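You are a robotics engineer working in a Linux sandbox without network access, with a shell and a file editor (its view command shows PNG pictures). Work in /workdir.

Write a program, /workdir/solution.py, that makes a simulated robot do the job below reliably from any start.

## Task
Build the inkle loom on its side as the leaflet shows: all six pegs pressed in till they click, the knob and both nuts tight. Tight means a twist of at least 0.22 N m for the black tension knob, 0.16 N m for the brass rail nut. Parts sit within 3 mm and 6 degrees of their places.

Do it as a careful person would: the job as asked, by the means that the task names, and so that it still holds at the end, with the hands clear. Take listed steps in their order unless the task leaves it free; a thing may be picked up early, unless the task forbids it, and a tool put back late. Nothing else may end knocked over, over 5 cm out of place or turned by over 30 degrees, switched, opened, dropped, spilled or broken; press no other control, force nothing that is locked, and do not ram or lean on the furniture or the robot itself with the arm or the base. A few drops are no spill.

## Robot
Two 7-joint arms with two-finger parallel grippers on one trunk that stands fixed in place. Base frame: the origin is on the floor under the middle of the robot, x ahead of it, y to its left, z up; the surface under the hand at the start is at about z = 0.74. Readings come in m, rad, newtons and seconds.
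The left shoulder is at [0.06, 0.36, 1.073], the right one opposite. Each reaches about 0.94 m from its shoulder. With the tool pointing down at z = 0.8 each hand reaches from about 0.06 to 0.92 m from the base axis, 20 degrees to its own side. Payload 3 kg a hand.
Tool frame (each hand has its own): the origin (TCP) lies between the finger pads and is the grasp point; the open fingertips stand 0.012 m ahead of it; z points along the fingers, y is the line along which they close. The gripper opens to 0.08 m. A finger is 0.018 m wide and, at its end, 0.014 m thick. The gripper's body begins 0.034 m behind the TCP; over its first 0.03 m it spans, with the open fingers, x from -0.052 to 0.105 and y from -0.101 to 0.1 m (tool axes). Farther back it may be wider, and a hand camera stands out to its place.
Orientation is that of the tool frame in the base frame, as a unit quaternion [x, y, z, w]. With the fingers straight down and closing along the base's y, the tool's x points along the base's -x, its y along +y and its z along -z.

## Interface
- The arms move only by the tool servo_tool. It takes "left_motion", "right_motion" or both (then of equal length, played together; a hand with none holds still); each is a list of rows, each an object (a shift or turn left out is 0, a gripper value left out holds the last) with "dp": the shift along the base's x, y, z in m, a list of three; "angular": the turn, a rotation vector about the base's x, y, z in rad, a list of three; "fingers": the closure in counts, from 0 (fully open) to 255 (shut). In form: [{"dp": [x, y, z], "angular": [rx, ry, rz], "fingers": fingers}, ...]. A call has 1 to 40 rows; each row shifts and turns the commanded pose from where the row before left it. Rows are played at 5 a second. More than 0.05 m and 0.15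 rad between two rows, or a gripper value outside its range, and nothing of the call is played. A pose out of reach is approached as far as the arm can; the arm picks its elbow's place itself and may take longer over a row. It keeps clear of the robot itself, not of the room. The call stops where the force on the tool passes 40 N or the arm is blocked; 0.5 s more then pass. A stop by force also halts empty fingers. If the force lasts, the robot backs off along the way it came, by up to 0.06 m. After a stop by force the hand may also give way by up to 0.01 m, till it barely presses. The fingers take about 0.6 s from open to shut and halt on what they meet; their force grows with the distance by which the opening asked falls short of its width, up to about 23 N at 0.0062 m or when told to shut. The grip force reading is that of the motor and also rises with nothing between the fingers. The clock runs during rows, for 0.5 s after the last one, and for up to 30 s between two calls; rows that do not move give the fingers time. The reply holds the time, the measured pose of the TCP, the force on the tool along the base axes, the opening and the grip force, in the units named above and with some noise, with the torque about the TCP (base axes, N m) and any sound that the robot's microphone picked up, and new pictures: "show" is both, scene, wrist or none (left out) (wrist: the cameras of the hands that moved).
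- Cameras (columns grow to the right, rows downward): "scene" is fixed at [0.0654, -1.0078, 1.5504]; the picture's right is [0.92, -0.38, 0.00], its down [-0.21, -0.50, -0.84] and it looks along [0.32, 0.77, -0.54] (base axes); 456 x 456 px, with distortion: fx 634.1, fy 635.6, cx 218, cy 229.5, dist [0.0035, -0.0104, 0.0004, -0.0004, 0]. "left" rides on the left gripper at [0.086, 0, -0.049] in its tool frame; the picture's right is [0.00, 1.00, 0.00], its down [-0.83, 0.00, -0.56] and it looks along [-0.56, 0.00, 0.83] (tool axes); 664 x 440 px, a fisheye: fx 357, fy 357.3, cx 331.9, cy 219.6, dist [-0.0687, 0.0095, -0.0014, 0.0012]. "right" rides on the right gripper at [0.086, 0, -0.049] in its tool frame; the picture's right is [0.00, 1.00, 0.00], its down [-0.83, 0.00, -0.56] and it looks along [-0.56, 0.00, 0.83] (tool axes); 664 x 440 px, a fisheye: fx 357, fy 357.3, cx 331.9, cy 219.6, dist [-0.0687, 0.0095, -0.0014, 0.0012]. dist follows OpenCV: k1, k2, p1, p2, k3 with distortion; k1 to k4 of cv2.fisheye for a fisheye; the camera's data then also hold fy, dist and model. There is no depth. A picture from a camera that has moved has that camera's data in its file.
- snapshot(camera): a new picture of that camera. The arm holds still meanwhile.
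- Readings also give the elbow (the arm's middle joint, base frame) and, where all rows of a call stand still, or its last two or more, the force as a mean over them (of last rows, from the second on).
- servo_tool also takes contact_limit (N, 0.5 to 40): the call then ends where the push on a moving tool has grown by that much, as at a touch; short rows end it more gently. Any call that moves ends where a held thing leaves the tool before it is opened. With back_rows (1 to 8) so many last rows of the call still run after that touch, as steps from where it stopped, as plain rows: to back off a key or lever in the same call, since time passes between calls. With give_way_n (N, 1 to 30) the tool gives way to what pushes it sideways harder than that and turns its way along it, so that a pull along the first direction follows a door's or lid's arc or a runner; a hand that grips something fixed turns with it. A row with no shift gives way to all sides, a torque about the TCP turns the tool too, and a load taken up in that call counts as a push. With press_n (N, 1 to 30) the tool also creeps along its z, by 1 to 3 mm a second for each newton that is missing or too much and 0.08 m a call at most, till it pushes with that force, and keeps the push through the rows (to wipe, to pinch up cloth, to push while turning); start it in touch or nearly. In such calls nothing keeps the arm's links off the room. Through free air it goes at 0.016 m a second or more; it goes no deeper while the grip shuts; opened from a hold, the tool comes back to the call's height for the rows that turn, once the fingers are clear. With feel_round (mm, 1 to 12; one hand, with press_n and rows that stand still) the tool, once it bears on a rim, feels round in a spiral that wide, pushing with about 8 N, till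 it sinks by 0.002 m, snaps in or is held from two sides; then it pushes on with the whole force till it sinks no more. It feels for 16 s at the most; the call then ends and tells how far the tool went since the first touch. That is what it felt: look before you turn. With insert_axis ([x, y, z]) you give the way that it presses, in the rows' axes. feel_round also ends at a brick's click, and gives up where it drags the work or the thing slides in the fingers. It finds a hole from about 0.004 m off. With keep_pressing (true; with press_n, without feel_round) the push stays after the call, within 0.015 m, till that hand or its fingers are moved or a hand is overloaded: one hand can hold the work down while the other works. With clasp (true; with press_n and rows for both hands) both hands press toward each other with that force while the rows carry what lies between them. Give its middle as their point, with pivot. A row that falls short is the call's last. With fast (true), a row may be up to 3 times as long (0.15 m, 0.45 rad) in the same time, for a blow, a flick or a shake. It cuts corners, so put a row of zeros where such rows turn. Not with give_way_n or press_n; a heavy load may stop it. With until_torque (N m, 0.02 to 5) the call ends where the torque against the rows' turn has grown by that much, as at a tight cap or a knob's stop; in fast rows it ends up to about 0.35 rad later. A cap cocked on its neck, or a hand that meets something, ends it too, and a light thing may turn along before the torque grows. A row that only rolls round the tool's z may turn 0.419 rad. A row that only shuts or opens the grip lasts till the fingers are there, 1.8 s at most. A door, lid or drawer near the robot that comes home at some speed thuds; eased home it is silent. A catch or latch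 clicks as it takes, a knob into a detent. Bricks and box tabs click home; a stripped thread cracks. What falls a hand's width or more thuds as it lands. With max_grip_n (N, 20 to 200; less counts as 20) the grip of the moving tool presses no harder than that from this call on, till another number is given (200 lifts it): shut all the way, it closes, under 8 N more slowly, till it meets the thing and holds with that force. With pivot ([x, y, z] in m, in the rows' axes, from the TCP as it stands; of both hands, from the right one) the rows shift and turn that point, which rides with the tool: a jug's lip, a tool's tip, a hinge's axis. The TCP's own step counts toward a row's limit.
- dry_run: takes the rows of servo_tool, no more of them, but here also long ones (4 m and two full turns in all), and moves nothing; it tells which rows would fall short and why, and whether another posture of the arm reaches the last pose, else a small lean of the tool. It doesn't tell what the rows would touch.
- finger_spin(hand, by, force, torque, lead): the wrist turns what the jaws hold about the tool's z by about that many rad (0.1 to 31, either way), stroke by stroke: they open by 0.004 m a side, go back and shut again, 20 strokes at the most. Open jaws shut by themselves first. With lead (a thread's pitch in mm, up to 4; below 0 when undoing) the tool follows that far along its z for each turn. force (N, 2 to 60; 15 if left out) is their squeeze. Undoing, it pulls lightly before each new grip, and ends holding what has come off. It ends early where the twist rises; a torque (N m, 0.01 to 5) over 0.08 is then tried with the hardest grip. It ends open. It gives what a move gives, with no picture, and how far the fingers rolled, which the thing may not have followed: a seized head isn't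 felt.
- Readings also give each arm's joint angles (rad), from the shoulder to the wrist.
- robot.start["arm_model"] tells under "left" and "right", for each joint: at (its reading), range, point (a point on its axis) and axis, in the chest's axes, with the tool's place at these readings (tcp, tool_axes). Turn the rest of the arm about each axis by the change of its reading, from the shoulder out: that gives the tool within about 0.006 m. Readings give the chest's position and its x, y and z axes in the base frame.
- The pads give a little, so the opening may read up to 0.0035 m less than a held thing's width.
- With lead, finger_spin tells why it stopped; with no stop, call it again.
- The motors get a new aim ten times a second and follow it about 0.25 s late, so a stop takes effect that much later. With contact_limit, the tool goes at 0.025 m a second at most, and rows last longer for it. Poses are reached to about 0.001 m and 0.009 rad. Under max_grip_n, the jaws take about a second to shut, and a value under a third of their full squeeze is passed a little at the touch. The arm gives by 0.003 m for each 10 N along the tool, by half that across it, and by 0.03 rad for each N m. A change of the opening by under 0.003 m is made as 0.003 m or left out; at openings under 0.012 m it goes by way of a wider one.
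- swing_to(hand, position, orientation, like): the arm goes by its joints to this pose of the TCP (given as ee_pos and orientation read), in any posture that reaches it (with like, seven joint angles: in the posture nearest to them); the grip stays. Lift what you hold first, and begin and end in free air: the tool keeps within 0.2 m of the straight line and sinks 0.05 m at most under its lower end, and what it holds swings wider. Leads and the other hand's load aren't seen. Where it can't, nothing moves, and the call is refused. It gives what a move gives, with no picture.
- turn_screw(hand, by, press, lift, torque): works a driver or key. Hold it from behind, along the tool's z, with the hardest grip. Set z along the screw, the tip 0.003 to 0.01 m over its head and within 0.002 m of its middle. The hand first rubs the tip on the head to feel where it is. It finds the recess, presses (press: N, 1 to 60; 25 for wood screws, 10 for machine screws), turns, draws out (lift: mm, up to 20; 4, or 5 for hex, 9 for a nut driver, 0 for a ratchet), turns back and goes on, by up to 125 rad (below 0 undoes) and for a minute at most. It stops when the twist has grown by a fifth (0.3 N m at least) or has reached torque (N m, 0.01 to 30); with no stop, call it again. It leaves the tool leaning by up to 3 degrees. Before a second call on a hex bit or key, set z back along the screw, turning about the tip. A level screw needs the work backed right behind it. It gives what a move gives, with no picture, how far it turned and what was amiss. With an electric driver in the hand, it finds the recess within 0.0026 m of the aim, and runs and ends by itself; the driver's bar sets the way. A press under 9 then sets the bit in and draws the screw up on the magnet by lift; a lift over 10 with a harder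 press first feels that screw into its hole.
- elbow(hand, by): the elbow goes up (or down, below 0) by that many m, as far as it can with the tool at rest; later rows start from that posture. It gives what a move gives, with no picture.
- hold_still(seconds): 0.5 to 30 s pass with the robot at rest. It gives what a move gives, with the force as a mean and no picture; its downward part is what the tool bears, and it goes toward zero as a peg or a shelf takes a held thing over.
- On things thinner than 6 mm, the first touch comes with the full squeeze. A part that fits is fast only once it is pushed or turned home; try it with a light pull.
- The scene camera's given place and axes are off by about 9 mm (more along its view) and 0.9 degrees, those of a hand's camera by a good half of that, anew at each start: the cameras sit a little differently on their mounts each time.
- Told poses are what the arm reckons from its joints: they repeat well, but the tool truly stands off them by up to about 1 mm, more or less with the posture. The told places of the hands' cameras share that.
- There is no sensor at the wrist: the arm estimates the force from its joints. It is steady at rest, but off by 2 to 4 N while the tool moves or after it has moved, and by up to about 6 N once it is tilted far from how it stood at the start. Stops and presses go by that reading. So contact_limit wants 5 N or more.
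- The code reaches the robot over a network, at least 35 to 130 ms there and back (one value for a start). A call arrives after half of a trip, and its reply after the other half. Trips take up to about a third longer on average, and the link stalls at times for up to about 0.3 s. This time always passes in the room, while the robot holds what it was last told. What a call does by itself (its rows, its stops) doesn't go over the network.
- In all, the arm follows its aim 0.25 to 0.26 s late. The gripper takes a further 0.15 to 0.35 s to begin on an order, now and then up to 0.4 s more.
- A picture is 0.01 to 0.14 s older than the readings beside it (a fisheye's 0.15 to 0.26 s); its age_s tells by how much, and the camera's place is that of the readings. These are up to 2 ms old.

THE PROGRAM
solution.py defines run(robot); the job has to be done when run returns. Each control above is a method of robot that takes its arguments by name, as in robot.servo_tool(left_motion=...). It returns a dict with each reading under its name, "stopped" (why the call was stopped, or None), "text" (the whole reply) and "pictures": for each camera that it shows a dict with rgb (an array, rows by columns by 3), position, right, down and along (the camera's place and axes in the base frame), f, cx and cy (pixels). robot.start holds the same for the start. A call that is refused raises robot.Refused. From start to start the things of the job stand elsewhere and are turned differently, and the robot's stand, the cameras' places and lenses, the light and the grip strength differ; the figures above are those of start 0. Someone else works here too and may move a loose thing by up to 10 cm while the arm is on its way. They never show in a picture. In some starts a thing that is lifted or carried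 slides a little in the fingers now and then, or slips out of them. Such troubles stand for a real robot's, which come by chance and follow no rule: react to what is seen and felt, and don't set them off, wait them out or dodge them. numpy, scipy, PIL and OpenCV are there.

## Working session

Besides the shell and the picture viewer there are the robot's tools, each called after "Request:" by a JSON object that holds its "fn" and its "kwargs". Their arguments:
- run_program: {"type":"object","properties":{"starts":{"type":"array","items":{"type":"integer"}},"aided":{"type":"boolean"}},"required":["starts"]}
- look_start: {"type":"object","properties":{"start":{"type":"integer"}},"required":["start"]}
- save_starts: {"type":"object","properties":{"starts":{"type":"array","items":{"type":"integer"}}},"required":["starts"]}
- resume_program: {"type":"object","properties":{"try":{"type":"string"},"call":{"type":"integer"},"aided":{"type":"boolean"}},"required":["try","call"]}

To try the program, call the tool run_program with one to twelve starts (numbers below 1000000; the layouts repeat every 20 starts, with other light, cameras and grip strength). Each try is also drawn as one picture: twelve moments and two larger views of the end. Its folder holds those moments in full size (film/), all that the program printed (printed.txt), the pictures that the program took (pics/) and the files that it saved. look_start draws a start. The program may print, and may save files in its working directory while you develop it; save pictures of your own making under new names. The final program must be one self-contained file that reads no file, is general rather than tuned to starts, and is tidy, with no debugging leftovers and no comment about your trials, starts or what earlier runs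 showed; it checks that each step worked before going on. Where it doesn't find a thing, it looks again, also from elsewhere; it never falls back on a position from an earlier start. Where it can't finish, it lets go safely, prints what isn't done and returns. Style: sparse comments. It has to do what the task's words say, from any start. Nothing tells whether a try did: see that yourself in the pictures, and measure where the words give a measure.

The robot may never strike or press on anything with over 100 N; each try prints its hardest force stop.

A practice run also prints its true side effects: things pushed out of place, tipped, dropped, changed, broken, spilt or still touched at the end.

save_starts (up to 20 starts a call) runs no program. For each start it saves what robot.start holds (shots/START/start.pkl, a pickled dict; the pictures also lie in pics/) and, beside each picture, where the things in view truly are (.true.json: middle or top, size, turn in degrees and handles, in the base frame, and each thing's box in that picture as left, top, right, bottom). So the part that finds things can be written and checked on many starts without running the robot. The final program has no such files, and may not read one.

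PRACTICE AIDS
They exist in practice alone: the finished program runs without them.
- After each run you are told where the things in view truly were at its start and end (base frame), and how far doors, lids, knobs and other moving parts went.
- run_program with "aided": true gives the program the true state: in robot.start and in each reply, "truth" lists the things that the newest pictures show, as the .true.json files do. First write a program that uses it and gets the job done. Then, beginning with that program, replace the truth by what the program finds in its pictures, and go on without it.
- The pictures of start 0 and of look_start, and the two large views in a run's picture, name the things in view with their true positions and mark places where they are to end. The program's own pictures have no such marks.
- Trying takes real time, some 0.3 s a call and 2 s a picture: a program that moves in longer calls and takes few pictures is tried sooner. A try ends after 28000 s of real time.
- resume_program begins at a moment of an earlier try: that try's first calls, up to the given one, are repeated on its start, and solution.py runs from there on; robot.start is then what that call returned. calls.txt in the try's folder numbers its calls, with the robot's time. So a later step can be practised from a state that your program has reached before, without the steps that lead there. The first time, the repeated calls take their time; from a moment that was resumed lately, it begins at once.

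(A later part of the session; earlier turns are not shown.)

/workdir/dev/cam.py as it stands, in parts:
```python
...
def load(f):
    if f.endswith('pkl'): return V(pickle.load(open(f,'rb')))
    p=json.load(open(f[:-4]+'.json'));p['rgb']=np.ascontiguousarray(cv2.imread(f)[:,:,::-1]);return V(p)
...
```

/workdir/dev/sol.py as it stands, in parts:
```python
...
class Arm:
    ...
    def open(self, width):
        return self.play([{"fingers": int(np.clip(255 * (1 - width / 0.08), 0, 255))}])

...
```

```bash
cd /workdir; cat src/4_arm.py src/5_cell.py; cat dev/collect.py
```

```text
# ---------------------------------------------------------------- arms

class Chain:
    """Kinematics of one arm, for many postures at once."""

    def __init__(self, model, chest):
        self.rest = np.array(model["at"])
        self.low, self.high = np.array(model["range"]).T
        self.points = apply(chest, model["point"])
        self.axes = unit(np.array(model["axis"]) @ chest[:3, :3].T)
        self.tool = chest @ pose(model["tcp"], rot(rotvec(np.array(model["tool_axes"]).T)))
        self.shoulder = self.points[0]

    def forward(self, q):
        T, axes, points = np.tile(np.eye(4), (len(q), 1, 1)), [], []
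        for axis, point, turn in zip(self.axes, self.points, (q - self.rest).T):
            axes.append(T[:, :3, :3] @ axis)
            points.append(T[:, :3, :3] @ point + T[:, :3, 3])
            step = np.tile(np.eye(4), (len(q), 1, 1))
            step[:, :3, :3] = rot(turn[:, None] * axis)
            step[:, :3, 3] = point - step[:, :3, :3] @ point
            T = T @ step
        return T @ self.tool, np.stack(axes, 1), np.stack(points, 1)

    def solve(self, goals, seed=None):
        """Joint angles with the elbow up, and how far (rad) they stay from any limit."""
        goals = np.array(goals)
        q = np.tile([0.0, 0.1, 0.0, 2.0, 0.0, 1.0, 0.0] if seed is None else seed, (len(goals), 1))
        if seed is None:
            wrist = goals[:, :3, 3] - 0.2 * goals[:, :3, 2] - self.shoulder
            q[:, 0] = heading(wrist.T) * np.sign(self.axes[0, 2])
            T, axes, _ = self.forward(q)
            swing = np.einsum("nji,nj->ni", T[:, :3, :3], goals[:, :3, 1])
            middle = (self.low[6] + self.high[6]) / 2
            roll = np.arctan2(-swing[:, 0], swing[:, 1]) * np.sign((axes[:, 6] * T[:, :3, 2]).sum(1))
            q[:, 6] = middle + wrap(roll - middle)
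        for k in range(24):
            T, axes, points = self.forward(q)
            miss = np.hstack([goals[:, :3, 3] - T[:, :3, 3],
                              0.3 * rotvec(goals[:, :3, :3] @ T[:, :3, :3].transpose(0, 2, 1))])
            J = np.concatenate([np.cross(axes, T[:, None, :3, 3] - points), 0.3 * axes], 2)
            pull = -0.3 * q * [0, 0, 1, 0, 0, 0, 0] * (k < 16)
            rest = miss - np.einsum("nji,nj->ni", J, pull)
            step = pull + (J @ np.linalg.solve(J.transpose(0, 2, 1) @ J + 1e-4 * np.eye(6), rest[..., None]))[..., 0]
            q = np.clip(q + step / np.maximum(1, abs(step).max(1) / 0.4)[:, None], self.low, self.high)
        room = np.minimum(np.minimum(q - self.low, self.high - q).min(1), q[:, 3] - 0.6)
        return q, np.where(length(miss) < 0.001, room, -1.0)


class Arm:
    def __init__(self, robot, side, readings):
        self.robot, self.side, self.readings = robot, side, readings
        chest = pose(readings["chest position"], np.array(readings["chest axes"]).T)
        self.chain = Chain(readings["arm_model"][side], chest)
        self.lens = Lens()
        self.load = None

    def read(self, name):
        return np.array(self.readings[f"{self.side}_{name}"], float)

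    @property
    def T(self):
        return pose(self.read("ee_pos"), Rotation.from_quat(self.read("orientation")).as_matrix())

    @property
    def opening(self):
        return float(self.read("width"))

    @property
    def push(self):
        return self.read("wrist_force")[2]

    def call(self, control, **arguments):
        reply = getattr(self.robot, control)(**arguments)
        self.readings.update(reply)
        return reply

    def play(self, rows, **options):
        for first in range(0, len(rows), 40):
            reply = self.call("servo_tool", **{self.side + "_motion": rows[first:first + 40]}, **options)
            if reply["stopped"]:
                break
        return reply

    def line(self, goal, step=0.035):
        """Poses along the straight way to the goal."""
        shift, turn = goal[:3, 3] - self.T[:3, 3], rotvec(goal[:3, :3] @ self.T[:3, :3].T)
        count = int(max(length(shift) / step, length(turn) / 0.13)) + 1
        return [pose(self.T[:3, 3] + s * shift, rot(s * turn) @ self.T[:3, :3]) for s in np.arange(1, count + 1) / count]

    def rows(self, poses):
        return [{"dp": (b[:3, 3] - a[:3, 3]).tolist(), "angular": rotvec(b[:3, :3] @ a[:3, :3].T).tolist()}
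                for a, b in zip([self.T] + poses, poses)]

    def move(self, goal, step=0.035, **options):
        return self.play(self.rows(self.line(goal, step)), **options)

    def shift(self, by, step=0.035, **options):
        return self.move(shifted(self.T, by), step, **options)

    def open(self, width):
        return self.play([{"fingers": int(np.clip(255 * (1 - width / 0.08), 0, 255))}])

    def rest(self, seconds=0.5):
        return self.call("hold_still", seconds=seconds)

    def swing(self, goal, joints):
        quaternion = Rotation.from_matrix(goal[:3, :3]).as_quat()
        return self.call("swing_to", hand=self.side, position=goal[:3, 3].tolist(),
                         orientation=quaternion.tolist(), like=joints.tolist())


# ---------------------------------------------------------------- moving and looking

class Cell:
    """The two arms and what is known of the things before them."""

    def __init__(self, robot):
        self.robot = robot
        readings = dict(robot.start)
        self.arms = self.left, self.right = Arm(robot, "left", readings), Arm(robot, "right", readings)
        table = Shape("table", [block((0, 1500), (-1500, 1500), (-50, 0), "table")], [])
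        self.things = [Thing(table, pose(Z * TABLE_Z))]

    def other(self, arm):
        return self.right if arm is self.left else self.left

    def scene(self, *without):
        loads = [arm.load for arm in self.arms]
        return Scene([thing for thing in self.things if thing not in without and thing not in loads])

    def body(self, arm, opening=None, spacing=0.012):
        """Points on the hand and its load, in the tool's frame."""
        points = skin(hand_shape(arm.opening if opening is None else opening), spacing)
        if arm.load:
            points = np.vstack([points, apply(arm.load.local, skin(arm.load.shape, spacing))])
        return points

    def park(self, arm):
        side = np.sign(arm.chain.shoulder[1])
        if abs(arm.T[1, 3]) < 0.55:
            self.travel(arm, pose([0.38, 0.62 * side, 1.02], hand_axes(0.7 * side)))

    def travel(self, arm, goal):
        """Goes straight where the way is free, else up, across and down."""
        points, scene = self.body(arm), self.scene()
        joints, room = arm.chain.solve([goal])
        if room[0] < 0:
            raise Trouble("a place is out of reach")
        blend = np.linspace(0, 1, 61)[:, None]
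        swing = arm.chain.forward(arm.read("joint angles") * (1 - blend) + joints * blend)[0]
        turns = np.array([rotvec(T[:3, :3]  @ S[:3, :3].T) for S, T in zip(swing, swing[1:])])
        if length(turns).sum() < 2.6:
            way = arm.line(goal)
            if all(scene.clearance(apply(T, points)) > 0.02 for T in way) and self.playable(arm, way):
                return arm.play(arm.rows(way))
        level = SAFE_Z - min((points @ T[2, :3]).min() for T in swing)
        start, end = (shifted(T, Z * max(0, level - T[2, 3])) for T in (arm.T, goal))
        count = int(max(length(end[:3, 3] - start[:3, 3]) / 0.04, length(turns).max() * 60 / 0.13)) + 1
        blend = np.arange(1, count + 1)[:, None] / count
        swing = arm.chain.forward(arm.read("joint angles") * (1 - blend) + joints * blend)[0]
        way = [pose(start[:3, 3] * (1 - s) + end[:3, 3] * s, T[:3, :3]) for s, T in zip(blend, swing)]
        if start[2, 3] > arm.T[2, 3]:
            arm.move(start)
        if self.playable(arm, way):
            arm.play(arm.rows(way))
        else:
            print("SWING")
            start, end = (shifted(T, Z * max(0, level + 0.05 - T[2, 3])) for T in (arm.T, goal))
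            arm.move(start)
            arm.swing(end, arm.chain.solve([end], joints[0])[0][0])
        return arm.move(goal)

    def playable(self, arm, way):
        rows = arm.rows(way[(len(way) - 1) % 2::2] if len(way) > 40 else way)
        return "short" not in self.robot.dry_run(**{arm.side + "_motion": rows})["text"]

    def snap(self, arm):
        arm.rest(0.6)
        picture = self.robot.snapshot(camera=arm.side)["pictures"][arm.side]
        return View(picture, Thing(hand_shape(arm.opening), arm.T), arm.lens)

    def look(self, arm, target, distance, yaw=0.0, pitch=0.3):
        """A picture of the target from about the given direction; yaw counts from the arm's own heading."""
        yaw += heading(target - arm.chain.shoulder)
        choices = sorted(product(np.arange(-6, 7) * 0.35, (0, -0.25, 0.25, -0.5), (0, 0.03, 0.07, 0.12)),
                         key=lambda c: abs(c[0]) + 2 * abs(c[1]) + 12 * c[2])
        goals = []
        for turn, tip, back in choices:
            axes = hand_axes(yaw + turn, max(pitch + tip, -0.3))
            goals.append(pose(target - axes @ (GAZE * (distance + back) + CAMERA), axes))
        points, scene = self.body(arm), self.scene()
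        for goal, room in zip(goals, arm.chain.solve(goals)[1]):
            if room > 0.2 and scene.clearance(apply(goal, points)) > 0.025:
                self.travel(arm, goal)
                return self.snap(arm)
        raise Trouble("no place to look from")


import sys,pickle,time; sys.path.insert(0,'/workdir/dev')
from sol import *
class Spy:
    def __init__(s,robot):
        s.r=robot; s.start=robot.start; s.Refused=robot.Refused; s.truth={}; s.last=None; s.add(robot.start.get('truth'))
    def add(s,t):
        s.last=t
        for x in t or []:
            s.truth[(x['name'],tuple(np.round(x['centre'],2)))]=x
    def __getattr__(s,n):
        def f(**k):
            r=getattr(s.r,n)(**k)
            if n=='snapshot': s.add(r.get('truth'))
            if r.get('stopped'): print('STOP',n,r['stopped'])
            return r
        return f
    def get(s,name): return [x for x in s.truth.values() if x['name']==name]
def run(robot):
    spy=Spy(robot); c=Cell(spy); out={}; t0=time.time()
    def keep(name,v,arm): out[name]=dict(picture=v.picture,T=v.hand.T,opening=arm.opening,side=arm.side)
    for arm,s in ((c.left,1),(c.right,-1)):
        ax=hand_axes(0,0.5)
        c.travel(arm,pose(np.array([0.47,0.22*s,1.15])-ax@CAMERA,ax))
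    for arm in c.arms: keep('over_'+arm.side,c.snap(arm),arm)
    f=spy.get('loom frame')[0]; R=rot(Z*np.radians(f['yaw'])); o=np.array(f['centre'])-R@[0,0.071,0]; o[2]=FRAME_Z
    frame=Thing(FRAME,pose(o,R)); b=spy.get('green project board')[0]
    board=Thing(BOARD,pose([*b['centre'][:2],BOARD_Z],rot(Z*np.radians(b['yaw']+90))))
    c.things+=[frame,board,Thing(Shape('l',[block((0,10),(-450,450),(0,330),'x')],[]),pose([185*MM,0,-0.01],rot(Y*0.6)),board)]
    c.things+=[Thing(PEG,pose([*p['centre'][:2],0.847])) for p in spy.get('warp peg')]
    c.things+=[Thing(SLEEVE,pose(p['centre'])) for p in spy.get('dark tension sleeve')]
    mid=apply(frame.T,[0.02,0.07,0])
    for arm in (c.left,c.right):
        c.park(c.other(arm))
        for k,(d,y,p) in enumerate([(0.26,-1.7,0.1),(0.22,-0.9,0.6),(0.3,0,-0.1),(0.22,0.7,0.6),(0.25,1.5,0.1)]):
            keep(f'cal_{arm.side}{k}',c.look(arm,mid,d,y,p),arm)
        if arm is c.left:
            h=np.array(spy.get('warp peg holder')[0]['centre']); h[2]=0.82
            for k,(d,y,p) in enumerate([(0.2,0,0.5),(0.2,-1.3,0.1)]): keep(f'holder{k}',c.look(arm,h,d,y,p),arm)
    arm=c.right
    parts=[x for n in ('steel loom washer','dark tension sleeve','black tension knob','brass rail nut') for x in spy.get(n)]
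    for i,x in enumerate(parts):
        for k,(d,y,p) in enumerate([(0.2,-0.9,0.0),(0.2,0.7,0.3)]):
            keep(f"part{i}_{k}",c.look(arm,np.array(x['centre']),d,y*(1-2*(i%2)),p),arm)
    r=np.array(spy.get('dark side rail')[0]['centre'])
    if r[1]>0.05: c.park(arm); arm=c.left
    for k,(d,y,p) in enumerate([(0.25,0,0.6),(0.25,-1.0,0.2)]): keep(f'rail{k}',c.look(arm,r,d,y-heading(r-arm.chain.shoulder),p),arm)
    pickle.dump(dict(views=out,truth=list(spy.truth.values()),parts=parts),open('data.pkl','wb'))
    print('done',len(out),time.time()-t0,c.left.readings['t'])
```

View /workdir/start0/pics/000_scene.png

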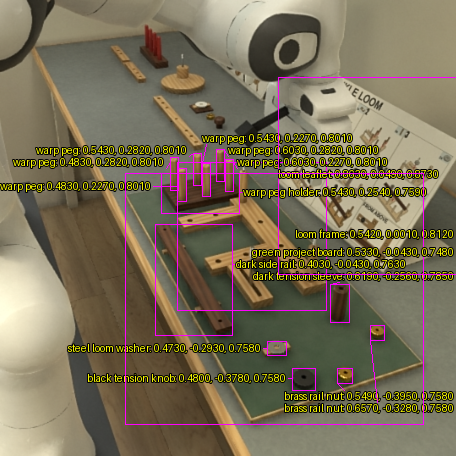

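```bash
cd /workdir; cat dev/dl.py; cat dev/tp.py; cat dev/tab.py; python dev/tab.py | head -80; ls runs; ls runs/013*; ls runs/001*
```

```text
import sys,pickle,time,glob,os; sys.path.insert(0,'/workdir/dev')
from sol import *
np.set_printoptions(precision=3,suppress=True,linewidth=200)
STARTS=sorted(int(os.path.basename(f)[:-4]) for f in glob.glob('/workdir/data/[0-9]*.pkl'))
def data(s):
    d=pickle.load(open(f'/workdir/data/{s}.pkl','rb')); lens={'left':Lens(),'right':Lens()}
    f=f'/workdir/data/lens{s}.pkl'
    if os.path.exists(f): lens=pickle.load(open(f,'rb'))
    d['lens']=lens
    d['v']={k:View(x['picture'],Thing(hand_shape(x['opening']),x['T']),lens[x['side']]) for k,x in d['views'].items()}
    d['get']=lambda n:[t for t in d['truth'] if t['name']==n]
    return d
def bgr(v,g=1.0): return (255*(np.clip(v.rgb[:,:,::-1],0,255)/255)**g).astype(np.uint8).copy()
def grid(ims,nc,out,sc=1):
    ims=[cv2.resize(i,None,fx=sc,fy=sc,interpolation=cv2.INTER_AREA if sc<1 else cv2.INTER_CUBIC) for i in ims]
    ims=[cv2.cvtColor(i,cv2.COLOR_GRAY2BGR) if i.ndim==2 else i for i in ims]
    H=max(i.shape[0] for i in ims);W=max(i.shape[1] for i in ims)
    ims=[cv2.copyMakeBorder(i,0,H-i.shape[0],0,W-i.shape[1],0) for i in ims]
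    while len(ims)%nc: ims.append(np.zeros_like(ims[0]))
    cv2.imwrite('/workdir/dev/'+out,np.vstack([np.hstack(ims[i:i+nc]) for i in range(0,len(ims),nc)]))
def label(im,t): cv2.putText(im,str(t),(3,14),0,0.5,(0,255,255),1); return im
def world(d):
    g=d['get']; f=g('loom frame')[0]; R=rot(Z*np.radians(f['yaw'])); o=np.array(f['centre'])-R@[0,0.071,0]; o[2]=FRAME_Z
    b=g('green project board')[0]; h=g('warp peg holder')[0]; r=g('dark side rail')[0]
    w=dict(frame=Thing(FRAME,pose(o,R)),board=Thing(BOARD,pose([*b['centre'][:2],BOARD_Z],rot(Z*np.radians(b['yaw']+90)))),
      holder=Thing(HOLDER,pose([*h['centre'][:2],0.768],rot(Z*np.radians(h['yaw']+90)))),rail=Thing(RAIL,pose(r['centre'],rot(Z*np.radians(r['yaw'])))))
    for i,p in enumerate(g('warp peg')): w[f'peg{i}']=Thing(PEG,pose([*p['centre'][:2],0.847]))
    S={'steel loom washer':WASHER,'dark tension sleeve':SLEEVE,'black tension knob':KNOB,'brass rail nut':NUT}
    for i,p in enumerate(d['parts']): w[f'part{i}']=Thing(S[p['name']],pose(np.array(p['centre'])+Z*0.003*(S[p['name']] in (KNOB,NUT))))
    return w
def show(v,things,others=(),c=None,half=(60,60),sc=3,width=2,g=0.7):
    c=v.project(things[0].position) if c is None else c
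    x0,y0=int(c[0]-half[0]),int(c[1]-half[1])
    im=cv2.warpAffine(bgr(v,g),np.array([[sc,0,-x0*sc],[0,sc,-y0*sc]],float),(int(2*half[0]*sc),int(2*half[1]*sc)),flags=cv2.INTER_CUBIC)
    for t in things:
        local,n,seen,w,kind=match_edges(v,t,[o for o in others if o is not t],width)
        if not len(local): continue
        for u,ww,k,s in zip((v.project(apply(t.T,local))-[x0,y0])*sc,w,kind,(seen-[x0,y0])*sc):
            col=[(0,255,0),(255,200,0),(0,255,255)][k] if ww>0.25 else (0,0,255)
            cv2.circle(im,(int(u[0]*16),int(u[1]*16)),12,col,-1,cv2.LINE_AA,4)
    return im
from dl import *
import sol,collections
ims=[]; RES={}; out=collections.defaultdict(list)
for s in STARTS:
    d=data(s); w=world(d); V=d['v']; known=[t for k,t in w.items() if not k.startswith('part') and k!='board']
    for i,p in enumerate(d['parts']):
        t=w[f'part{i}']; vs=[V[f'part{i}_{k}'] for k in range(2)]; t0=time.time()
        ov=V['over_right']; bl=[(a,b) for a,b in blobs(ov,t.shape,known,t.position[2]) if abs(apply(inverse(w['board'].T),a))[0]<0.2 and abs(apply(inverse(w['board'].T),a))[1]<0.57]
        th,q=recognise(t.shape,vs,t.position+[0.005,-0.005,0],known+[w['board']])
        alt=[a for a,b in sol.DEBUG if min(angle(b.axis,th.axis),np.pi-angle(b.axis,th.axis) if t.shape.name in('sleeve','washer') else 9)>0.3]+[0]
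        c=th.position-th.axis*0.003*(t.shape.name in ('knob','nut')); e=(c-p['centre'])*1000; tl=np.degrees(angle(th.axis,Z))
        out[t.shape.name].append('%d:q%.2f/%.2f t%d/%d e%.1f/%.1f b%s'%(s,q,alt[0],p['tilt'],tl,length(e[:2]),e[2],''.join('+' if length(a-t.position)<0.012 else '-' for a,b in sorted(bl,key=lambda x:-x[1]))))
        RES[s,i]=th.T
        if abs(p['tilt']-tl)>4 or length(e)>2.5 or q<0.45 or q<alt[0]*1.15: ims+=[label(show(v,[th],known,half=(42,42),sc=2.2),s) for v in vs]
for k,o in out.items(): print(k,'  '.join(o))
pickle.dump(RES,open('parts.pkl','wb'))
grid(ims[:40],10,'a.png')
import json,pickle,numpy as np,cv2
ims={'scene':[],'left':[],'right':[]}
for s in range(20):
    st=pickle.load(open(f'shots/{s}/start.pkl','rb'))
    th={}
    for c in ims:
        ims[c].append(st['pictures'][c]['rgb'][:,:,::-1].copy())
        cv2.putText(ims[c][-1],str(s),(5,25),0,0.9,(0,255,255),2)
        for t in json.load(open(f'shots/{s}/pics/000_{c}.true.json'))['things']:
            th[(t['name'],tuple(t['centre']))]=t
    print('==',s,'scene',st['pictures']['scene']['position'],'L',st['left_ee_pos'],'R',st['right_ee_pos'], st['chest position'])
    for k,t in sorted(th.items()):
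        if t['name']=='warp peg': continue
        print('   ',t['name'],t['centre'],t['size'],t['yaw'],t['foot_top_z'])
for c in ims:
    a=ims[c]
    n=5 if c=='scene' else 3
    if c=='scene':
        for k in range(2):
            b=[cv2.resize(x,(456,456)) for x in a[k*10:k*10+10]]+[np.zeros((456,456,3),np.uint8)]*2
            cv2.imwrite(f'dev/m_{c}{k}.png',np.vstack([np.hstack(b[i*4:i*4+4]) for i in range(3)]))
== 0 scene [ 0.0654 -1.0078  1.5504] L [0.6223, 0.2242, 1.0658] R [0.5215, -0.2352, 1.0839] [-0.0, -0.0001, 1.073]
    black tension knob [0.48, -0.378, 0.758] [0.038, 0.038, 0.017] -90.0 [0.75, 0.767]
    brass rail nut [0.549, -0.395, 0.758] [0.024, 0.024, 0.017] -108.0 [0.75, 0.767]
    brass rail nut [0.657, -0.328, 0.758] [0.024, 0.024, 0.017] -97.0 [0.75, 0.767]
    dark side rail [0.403, -0.043, 0.763] [0.36, 0.032, 0.012] -90.0 [0.757, 0.769]
    dark tension sleeve [0.619, -0.256, 0.785] [0.028, 0.028, 0.07] 100.0 [0.75, 0.82]
    green project board [0.533, -0.043, 0.748] [0.74, 0.33, 0.017] -90.0 [0.74, 0.757]
    loom frame [0.542, 0.001, 0.812] [0.36, 0.192, 0.123] 90.0 [0.75, 0.873]
    loom leaflet [0.863, 0.049, 0.873] [0.42, 0.193, 0.265] -86.0 [0.74, 1.005]
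    steel loom washer [0.473, -0.293, 0.758] [0.032, 0.032, 0.003] -90.0 [0.757, 0.76]
    warp peg holder [0.543, 0.254, 0.759] [0.105, 0.17, 0.018] -90.0 [0.75, 0.768]
== 1 scene [0.3614 1.0761 1.6271] L [0.4399, 0.3651, 1.094] R [0.5306, -0.089, 1.0396] [0.0001, -0.0001, 1.073]
    black tension knob [0.638, -0.161, 0.758] [0.038, 0.038, 0.017] 97.0 [0.75, 0.767]
    brass rail nut [0.627, -0.294, 0.758] [0.024, 0.024, 0.017] -167.0 [0.75, 0.767]
    brass rail nut [0.662, -0.227, 0.758] [0.024, 0.024, 0.017] 104.0 [0.75, 0.767]
    dark side rail [0.429, 0.075, 0.763] [0.36, 0.032, 0.012] -90.0 [0.757, 0.769]
    dark tension sleeve [0.479, -0.279, 0.785] [0.028, 0.028, 0.07] -62.0 [0.75, 0.82]
    green project board [0.559, 0.075, 0.748] [0.74, 0.33, 0.017] -90.0 [0.74, 0.757]
    loom frame [0.595, 0.075, 0.812] [0.36, 0.192, 0.123] -90.0 [0.75, 0.873]
    loom leaflet [0.886, 0.031, 0.873] [0.42, 0.193, 0.265] -102.0 [0.74, 1.005]
    steel loom washer [0.5, -0.175, 0.758] [0.032, 0.032, 0.003] -90.0 [0.757, 0.76]
    warp peg holder [0.569, 0.372, 0.759] [0.105, 0.17, 0.018] -90.0 [0.75, 0.768]
== 2 scene [ 0.1791 -0.7227  1.4423] L [0.4704, 0.3374, 1.0242] R [0.553, -0.1508, 1.0728] [-0.0, 0.0002, 1.073]
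    black tension knob [0.558, -0.295, 0.758] [0.038, 0.038, 0.017] 124.0 [0.75, 0.767]
    brass rail nut [0.528, -0.37, 0.752] [0.024, 0.024, 0.017] 3.0 [0.735, 0.768]
    brass rail nut [0.563, -0.224, 0.758] [0.024, 0.024, 0.017] 22.0 [0.75, 0.767]
    dark side rail [0.272, 0.159, 0.76] [0.36, 0.032, 0.012] 95.0 [0.74, 0.78]
    dark tension sleeve [0.396, -0.336, 0.785] [0.028, 0.028, 0.07] -175.0 [0.75, 0.82]
    green project board [0.435, 0.027, 0.748] [0.74, 0.33, 0.017] -90.0 [0.74, 0.757]
    loom frame [0.492, 0.011, 0.812] [0.36, 0.192, 0.123] -78.0 [0.75, 0.873]
    loom leaflet [0.752, -0.083, 0.873] [0.42, 0.193, 0.265] -91.0 [0.74, 1.005]
    steel loom washer [0.375, -0.223, 0.758] [0.032, 0.032, 0.003] -90.0 [0.757, 0.76]
    warp peg holder [0.445, 0.324, 0.759] [0.105, 0.17, 0.018] -90.0 [0.75, 0.768]
== 3 scene [0.2236 0.8316 1.2707] L [0.4723, 0.3444, 1.0614] R [0.5749, -0.0385, 1.0646] [-0.0001, -0.0001, 1.0729]
    black tension knob [0.501, -0.197, 0.758] [0.038, 0.038, 0.017] -3.0 [0.75, 0.767]
    brass rail nut [0.385, -0.335, 0.748] [0.024, 0.024, 0.017] 14.0 [0.74, 0.757]
    brass rail nut [0.397, -0.225, 0.758] [0.024, 0.024, 0.017] -45.0 [0.75, 0.767]
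    dark side rail [0.286, 0.138, 0.762] [0.36, 0.032, 0.012] -99.0 [0.75, 0.774]
    dark tension sleeve [0.567, -0.288, 0.785] [0.028, 0.028, 0.07] -22.0 [0.75, 0.82]
    green project board [0.432, 0.073, 0.748] [0.74, 0.33, 0.017] -88.0 [0.74, 0.757]
    loom frame [0.468, 0.074, 0.812] [0.36, 0.192, 0.123] -88.0 [0.75, 0.873]
    loom leaflet [0.765, 0.1, 0.873] [0.42, 0.193, 0.265] -96.0 [0.74, 1.005]
    steel loom washer [0.379, -0.178, 0.758] [0.032, 0.032, 0.003] -88.0 [0.757, 0.76]
    warp peg holder [0.433, 0.371, 0.759] [0.105, 0.17, 0.018] -88.0 [0.75, 0.768]
== 4 scene [-0.1473  0.8446  2.2249] L [0.4898, 0.4193, 1.0455] R [0.6674, -0.1118, 1.0216] [-0.0001, 0.0001, 1.073]
    black tension knob [0.654, -0.212, 0.758] [0.038, 0.038, 0.017] 119.0 [0.75, 0.767]
    brass rail nut [0.541, -0.157, 0.758] [0.024, 0.024, 0.017] 88.0 [0.75, 0.767]
    brass rail nut [0.676, -0.147, 0.758] [0.024, 0.024, 0.017] 100.0 [0.75, 0.767]
    dark side rail [0.385, -0.001, 0.762] [0.36, 0.032, 0.012] 80.0 [0.75, 0.775]
    dark tension sleeve [0.482, -0.287, 0.754] [0.028, 0.028, 0.07] 179.0 [0.737, 0.77]
    green project board [0.535, 0.127, 0.748] [0.74, 0.33, 0.017] -90.0 [0.74, 0.757]
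    loom frame [0.571, 0.127, 0.812] [0.36, 0.192, 0.123] -90.0 [0.75, 0.873]
    loom leaflet [0.888, 0.129, 0.873] [0.42, 0.193, 0.265] -92.0 [0.74, 1.005]
    steel loom washer [0.475, -0.123, 0.758] [0.032, 0.032, 0.003] -90.0 [0.757, 0.76]
    warp peg holder [0.545, 0.424, 0.759] [0.105, 0.17, 0.018] -90.0 [0.75, 0.768]
== 5 scene [0.2721 0.9925 1.5184] L [0.5059, 0.1611, 1.0306] R [0.5097, -0.1769, 0.9996] [0.0001, 0.0003, 1.073]
    black tension knob [0.408, -0.456, 0.75] [0.038, 0.038, 0.017] -32.0 [0.738, 0.763]
    brass rail nut [0.366, -0.381, 0.758] [0.024, 0.024, 0.017] 111.0 [0.75, 0.767]
    brass rail nut [0.541, -0.283, 0.758] [0.024, 0.024, 0.017] 12.0 [0.75, 0.767]
    dark side rail [0.329, -0.022, 0.763] [0.36, 0.032, 0.012] 85.0 [0.757, 0.769]
    dark tension sleeve [0.502, -0.341, 0.785] [0.028, 0.028, 0.07] -38.0 [0.75, 0.82]
    green project board [0.435, -0.073, 0.748] [0.74, 0.33, 0.017] -90.0 [0.74, 0.757]
    loom frame [0.471, -0.073, 0.812] [0.36, 0.192, 0.123] -90.0 [0.75, 0.873]
    loom leaflet [0.781, -0.051, 0.873] [0.42, 0.193, 0.265] -101.0 [0.74, 1.005]
    steel loom washer [0.375, -0.323, 0.758] [0.032, 0.032, 0.003] -90.0 [0.757, 0.76]
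    warp peg holder [0.445, 0.225, 0.759] [0.105, 0.17, 0.018] -90.0 [0.75, 0.768]
== 6 scene [0.0107 0.6405 1.4397] L [0.5346, 0.339, 1.0657] R [0.668, -0.1088, 1.0458] [0.0001, 0.0, 1.073]
    black tension knob [0.359, -0.237, 0.758] [0.038, 0.038, 0.017] 178.0 [0.75, 0.767]
    brass rail nut [0.355, -0.307, 0.748] [0.024, 0.024, 0.017] -63.0 [0.74, 0.757]
    brass rail nut [0.424, -0.157, 0.758] [0.024, 0.024, 0.017] 46.0 [0.75, 0.767]
    dark side rail [0.26, 0.058, 0.752] [0.36, 0.032, 0.012] -89.0 [0.74, 0.765]
    dark tension sleeve [0.579, -0.223, 0.785] [0.028, 0.028, 0.07] 172.0 [0.75, 0.82]
    green project board [0.435, 0.077, 0.748] [0.74, 0.33, 0.017] -90.0 [0.74, 0.757]
    loom frame [0.468, 0.061, 0.812] [0.36, 0.192, 0.123] 91.0 [0.75, 0.873]
    loom leaflet [0.777, 0.036, 0.873] [0.42, 0.193, 0.265] -94.0 [0.74, 1.005]
    steel loom washer [0.375, -0.173, 0.758] [0.032, 0.032, 0.003] -90.0 [0.757, 0.76]
    warp peg holder [0.445, 0.374, 0.759] [0.105, 0.17, 0.018] -90.0 [0.75, 0.768]
== 7 scene [0.0708 0.6793 1.4737] L [0.5519, 0.422, 1.0494] R [0.4068, -0.0475, 1.0817] [0.0001, -0.0002, 1.073]
    black tension knob [0.486, -0.183, 0.758] [0.038, 0.038, 0.017] -71.0 [0.75, 0.767]
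    brass rail nut [0.418, -0.318, 0.748] [0.024, 0.024, 0.017] 56.0 [0.74, 0.757]
002_start1
003_start0
004_start0
005_start0
006_start0
007_start0
008_start0
009_start0
010_start13
010_start2
010_start4
011_start0
012_start14
012_start2
013_start11
013_start13
013_start16
013_start18
013_start19
013_start3
013_start35
013_start4
013_start5
013_start6
runs/013_start11:
calls.txt
data.pkl
film
film.png
pics
printed.txt
solution.py

runs/013_start13:
calls.txt
data.pkl
film
film.png
pics
printed.txt
solution.py

runs/013_start16:
calls.txt
data.pkl
film
film.png
pics
printed.txt
solution.py

runs/013_start18:
calls.txt
data.pkl
film
film.png
pics
printed.txt
solution.py

runs/013_start19:
calls.txt
data.pkl
film
film.png
pics
printed.txt
solution.py

runs/013_start3:
calls.txt
data.pkl
film
film.png
pics
printed.txt
solution.py

runs/013_start35:
calls.txt
data.pkl
film
film.png
pics
printed.txt
solution.py

runs/013_start4:
calls.txt
data.pkl
film
film.png
pics
printed.txt
solution.py

runs/013_start5:
calls.txt
data.pkl
film
film.png
pics
printed.txt
solution.py

runs/013_start6:
calls.txt
data.pkl
film
film.png
pics
printed.txt
solution.pyTraceback (most recent call last):
  File "/workdir/dev/tab.py", line 14, in <module>
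    print('   ',t['name'],t['centre'],t['size'],t['yaw'],t['foot_top_z'])
    ~~~~~^^^^^^^^^^^^^^^^^^^^^^^^^^^^^^^^^^^^^^^^^^^^^^^^^^^^^^^^^^^^^^^^
BrokenPipeError: [Errno 32] Broken pipe
ls: cannot access 'runs/001*': No such file or directory
```

```bash
cd /workdir; python - <<'E'
import json,numpy as np
for s in range(20):
    th={}
    for c in ('scene','left','right'):
        for t in json.load(open(f'shots/{s}/pics/000_{c}.true.json'))['things']:
            th[(t['name'],tuple(t['centre']))]=t
    ab={'black tension knob':'K','brass rail nut':'N','dark side rail':'R','dark tension sleeve':'S','green project board':'B','loom frame':'F','steel loom washer':'W','warp peg holder':'H'}
    print(s,' '.join('%s(%d,%d%s%s)'%(ab[t['name']],t['centre'][0]*1000,t['centre'][1]*1000,',y%d'%t['yaw'] if ab[t['name']] in 'FR' else '',',t%d'%t['tilt'] if t.get('tilt',0)>1 else '') for k,t in sorted(th.items()) if t['name'] in ab))
print(t)
E
cat dev/ex.py | head -120
```

```text
0 K(480,-378) N(549,-395) N(657,-328) R(403,-43,y-90) S(619,-256) B(533,-43) F(542,1,y90) W(473,-293) H(543,254)
1 K(638,-161) N(627,-294) N(662,-227) R(429,75,y-90) S(479,-279) B(559,75) F(595,75,y-90) W(500,-175) H(569,372)
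2 K(558,-295) N(528,-370,t90) N(563,-224) R(272,159,y95,t31) S(396,-336) B(435,27) F(492,11,y-78) W(375,-223) H(445,324)
3 K(501,-197) N(385,-335,t180) N(397,-225) R(286,138,y-99,t2) S(567,-288) B(432,73) F(468,74,y-88) W(379,-178) H(433,371)
4 K(654,-212) N(541,-157) N(676,-147) R(385,-1,y80,t2) S(482,-287,t90) B(535,127) F(571,127,y-90) W(475,-123) H(545,424)
5 K(408,-456,t10) N(366,-381) N(541,-283) R(329,-22,y85) S(502,-341) B(435,-73) F(471,-73,y-90) W(375,-323) H(445,225)
6 K(359,-237) N(355,-307) N(424,-157) R(260,58,y-89,t22) S(579,-223) B(435,77) F(468,61,y91) W(375,-173) H(445,374)
7 K(486,-183) N(418,-318) N(569,-151) R(296,70,y-91) S(558,-207) B(426,68) F(462,67,y-91) W(362,-181) H(441,365)
8 K(403,-285) N(517,-322) N(563,-207) R(296,26,y-91) S(548,-273) B(426,25) F(462,24,y-91) W(364,-225) H(439,322)
9 K(472,-467) N(481,-351) N(547,-368) R(376,192,y-88,t2) S(579,-423) B(492,-75) F(542,-87,y81) W(436,-326) H(498,222)
10 K(553,-264) N(493,-361) N(557,-398) R(342,-27,y-91) S(615,-334) B(472,-29) F(532,-23,y-102) W(408,-278) H(487,268)
11 K(468,-458,t9) N(522,-346) N(607,-415) R(315,-23,y-90,t35) S(626,-165) B(485,-73) F(492,-76,y-87) W(425,-323) H(495,225)
12 K(495,-273) N(420,-319) N(567,-323) R(308,172,y-89,t20) S(630,-354) B(485,-23) F(555,-54,y95) W(425,-273) H(495,274)
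13 K(519,-406,t27) N(531,-345) N(642,-417,t90) R(405,-23,y-90) S(661,-294) B(535,-23) F(571,-23,y-90) W(475,-273) H(545,274)
14 K(649,-294) N(578,-370) N(695,-417,t90) R(419,-264,y-89,t26) S(717,-315) B(587,-25) F(623,-24,y-89) W(533,-276) H(591,272)
15 K(483,-244) N(480,-298) N(540,-286) R(288,103,y-92) S(352,55) B(439,65) F(475,66,y-89) W(385,-186) H(442,363)
16 K(516,-372) N(638,-365) N(663,-416) R(468,260,y94,t2) S(585,-338) B(585,-23) F(656,-2,y81) W(525,-273) H(595,274)
17 K(421,-373) N(572,-385) N(606,-263) R(351,-35,y-92) S(499,-254) B(481,-39) F(517,-40,y-92) W(412,-287) H(500,258)
18 K(567,-464,t30) N(479,-426) N(500,-335) R(352,-73,y-92) S(590,-312) B(482,-78) F(518,-80,y-92) W(412,-326) H(503,219)
19 K(596,-417) N(416,-426,t180) N(576,-356) R(361,-47,y81) S(487,-285) B(485,-23) F(521,-23,y-90) W(425,-273) H(495,274)
{'name': 'loom leaflet', 'centre': [0.806, -0.146, 0.873], 'size': [0.42, 0.193, 0.265], 'yaw': -82.0, 'tilt': 0, 'foot_top_z': [0.74, 1.005], 'box': [266, 188, 618, 452]}
import numpy as np, os, pickle, cv2
from scipy.spatial.transform import Rotation as Rot
DOWN=np.diag([-1.,1,-1]); CAM=np.array([0.086,0,-0.049])
np.set_printoptions(precision=4,suppress=True,linewidth=200)
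def RV(*v): return Rot.from_rotvec(v).as_matrix()
def ori(yaw=0,pitch=0,roll=0): return RV(0,0,yaw)@RV(0,pitch,0)@RV(roll,0,0)@DOWN
class X:
    def __init__(s,robot): s.robot=robot; s.r=robot.start; s.truth=robot.start.get('truth')
    def pose(s,h):
        r=s.r; return np.array(r[h+'_ee_pos']),Rot.from_quat(r[h+'_orientation']).as_matrix()
    def say(s,h,tag=''):
        r=s.r
        keys=('stops so far','stopped in','t:','left_','right_','chest','left joints','right joints')
        extra=[l for l in r['text'].split('\n') if not l.startswith(keys)]
        if tag is not None: print(tag,h[0],r['t'],r[h+'_ee_pos'],'yaw%.2f'%(np.arctan2(*(-s.pose(h)[1][1::-1,0]))),'F',r[h+'_wrist_force'],'Tz',r[h+'_torque'][2],'w',r[h+'_width'],r[h+'_finger_force'],r['stopped'] or '',extra or '')
    def rows(s,h,rows,tag='',**k):
        s.r=s.robot.servo_tool(**{h+'_motion':rows},**k); s.say(h,tag); return s.r
    def go(s,h,p,R=None,step=0.04,fingers=None,tag=None,**k):
        p0,R0=s.pose(h); R=R0 if R is None else R
        d=np.array(p)-p0; a=Rot.from_matrix(R@R0.T).as_rotvec()
        n=int(max(1,np.ceil(np.linalg.norm(d)/step),np.ceil(np.linalg.norm(a)/0.14)))
        row={'dp':list(d/n),'angular':list(a/n)}
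        if fingers is not None: row['fingers']=fingers
        return s.rows(h,[row]*n,tag,**k)
    def by(s,h,d,n=1,tag='',**k):
        return s.rows(h,[{'dp':list(np.array(d,float)/n)}]*n,tag,**k)
    def grip(s,h,c,**k): return s.rows(h,[{'fingers':c}],'grip',**k)
    def call(s,name,h,**k):
        s.r=getattr(s.robot,name)(**k); s.say(h,name); return s.r
    def snap(s,h,name):
        r=s.robot.snapshot(camera=h)
        if 'truth' in r: s.truth=r['truth']
        pickle.dump(dict(r['pictures'][h],truth=r.get('truth'),tcp=s.pose(h) if h!='scene' else None),open(name+'.pkl','wb'))
    def look(s,h,target,R,dist,name):
        along=R@np.array([-0.5625,0,0.8268])
        s.go(h,np.array(target)-along*dist-R@CAM,R,tag=name)
        s.r=s.robot.hold_still(seconds=0.6); s.snap(h,name)
def fine(x,h,p,R,tip=np.zeros(3),tol=0.0003,n=5):
    want=np.array(p)+R@tip
    for k in range(n):
        p0,R0=x.pose(h); e=want-(p0+R0@tip); a=Rot.from_matrix(R@R0.T).as_rotvec()
        if np.linalg.norm(e[:2])<tol and abs(e[2])<0.001 and np.linalg.norm(a)<0.012: break
        if np.linalg.norm(a)<0.012: x.r=x.robot.servo_tool(**{h+'_motion':[{'dp':list(e*0.8)}]})
        else: x.r=x.robot.servo_tool(**{h+'_motion':[{'dp':list(p-p0),'angular':list(a)}]})
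    x.say(h,'fine%d'%k)
def tr(x,name,h='right'):
    r=x.robot.snapshot(camera=h); L=[(t['centre'],t['yaw'],t['tilt']) for t in r['truth'] if name in t['name']]; print('   truth',name,L, 'frame',[(t['centre'],t['yaw']) for t in r['truth'] if 'frame' in t['name']]); return L
def pick(x,h,p,z,R=DOWN,op=60):
    x.go(h,[*x.pose(h)[0][:2],0.98]); x.go(h,[*p,0.98],R,fingers=op); x.go(h,[*p,z+0.03],R); x.go(h,[*p,z],R,step=0.01); fine(x,h,[*p,z],R,tol=0.0005,n=3)
    x.grip(h,255); p0,R0=x.pose(h); x.by(h,[0,0,0.02],3,tag=None); x.go(h,[*p,0.98],R)
    return R0.T@(np.array([*p,z])-p0)
def over(x,h,t,z,off,R=DOWN):
    x.go(h,[*t,0.98],R); x.go(h,[*t,z+0.015],R); x.go(h,[*t,z],R,step=0.01); fine(x,h,np.array([*t,z])-R@off,R,off,tol=0.0005)
def lower(x,h,n,step=0.0015,f=5):
    f0=x.r[h+'_wrist_force'][2]
    for k in range(n):
        r=x.by(h,[0,0,-step],tag=None)
        if r[h+'_wrist_force'][2]-f0>f: break
    x.say(h,'lower%d'%k)
```

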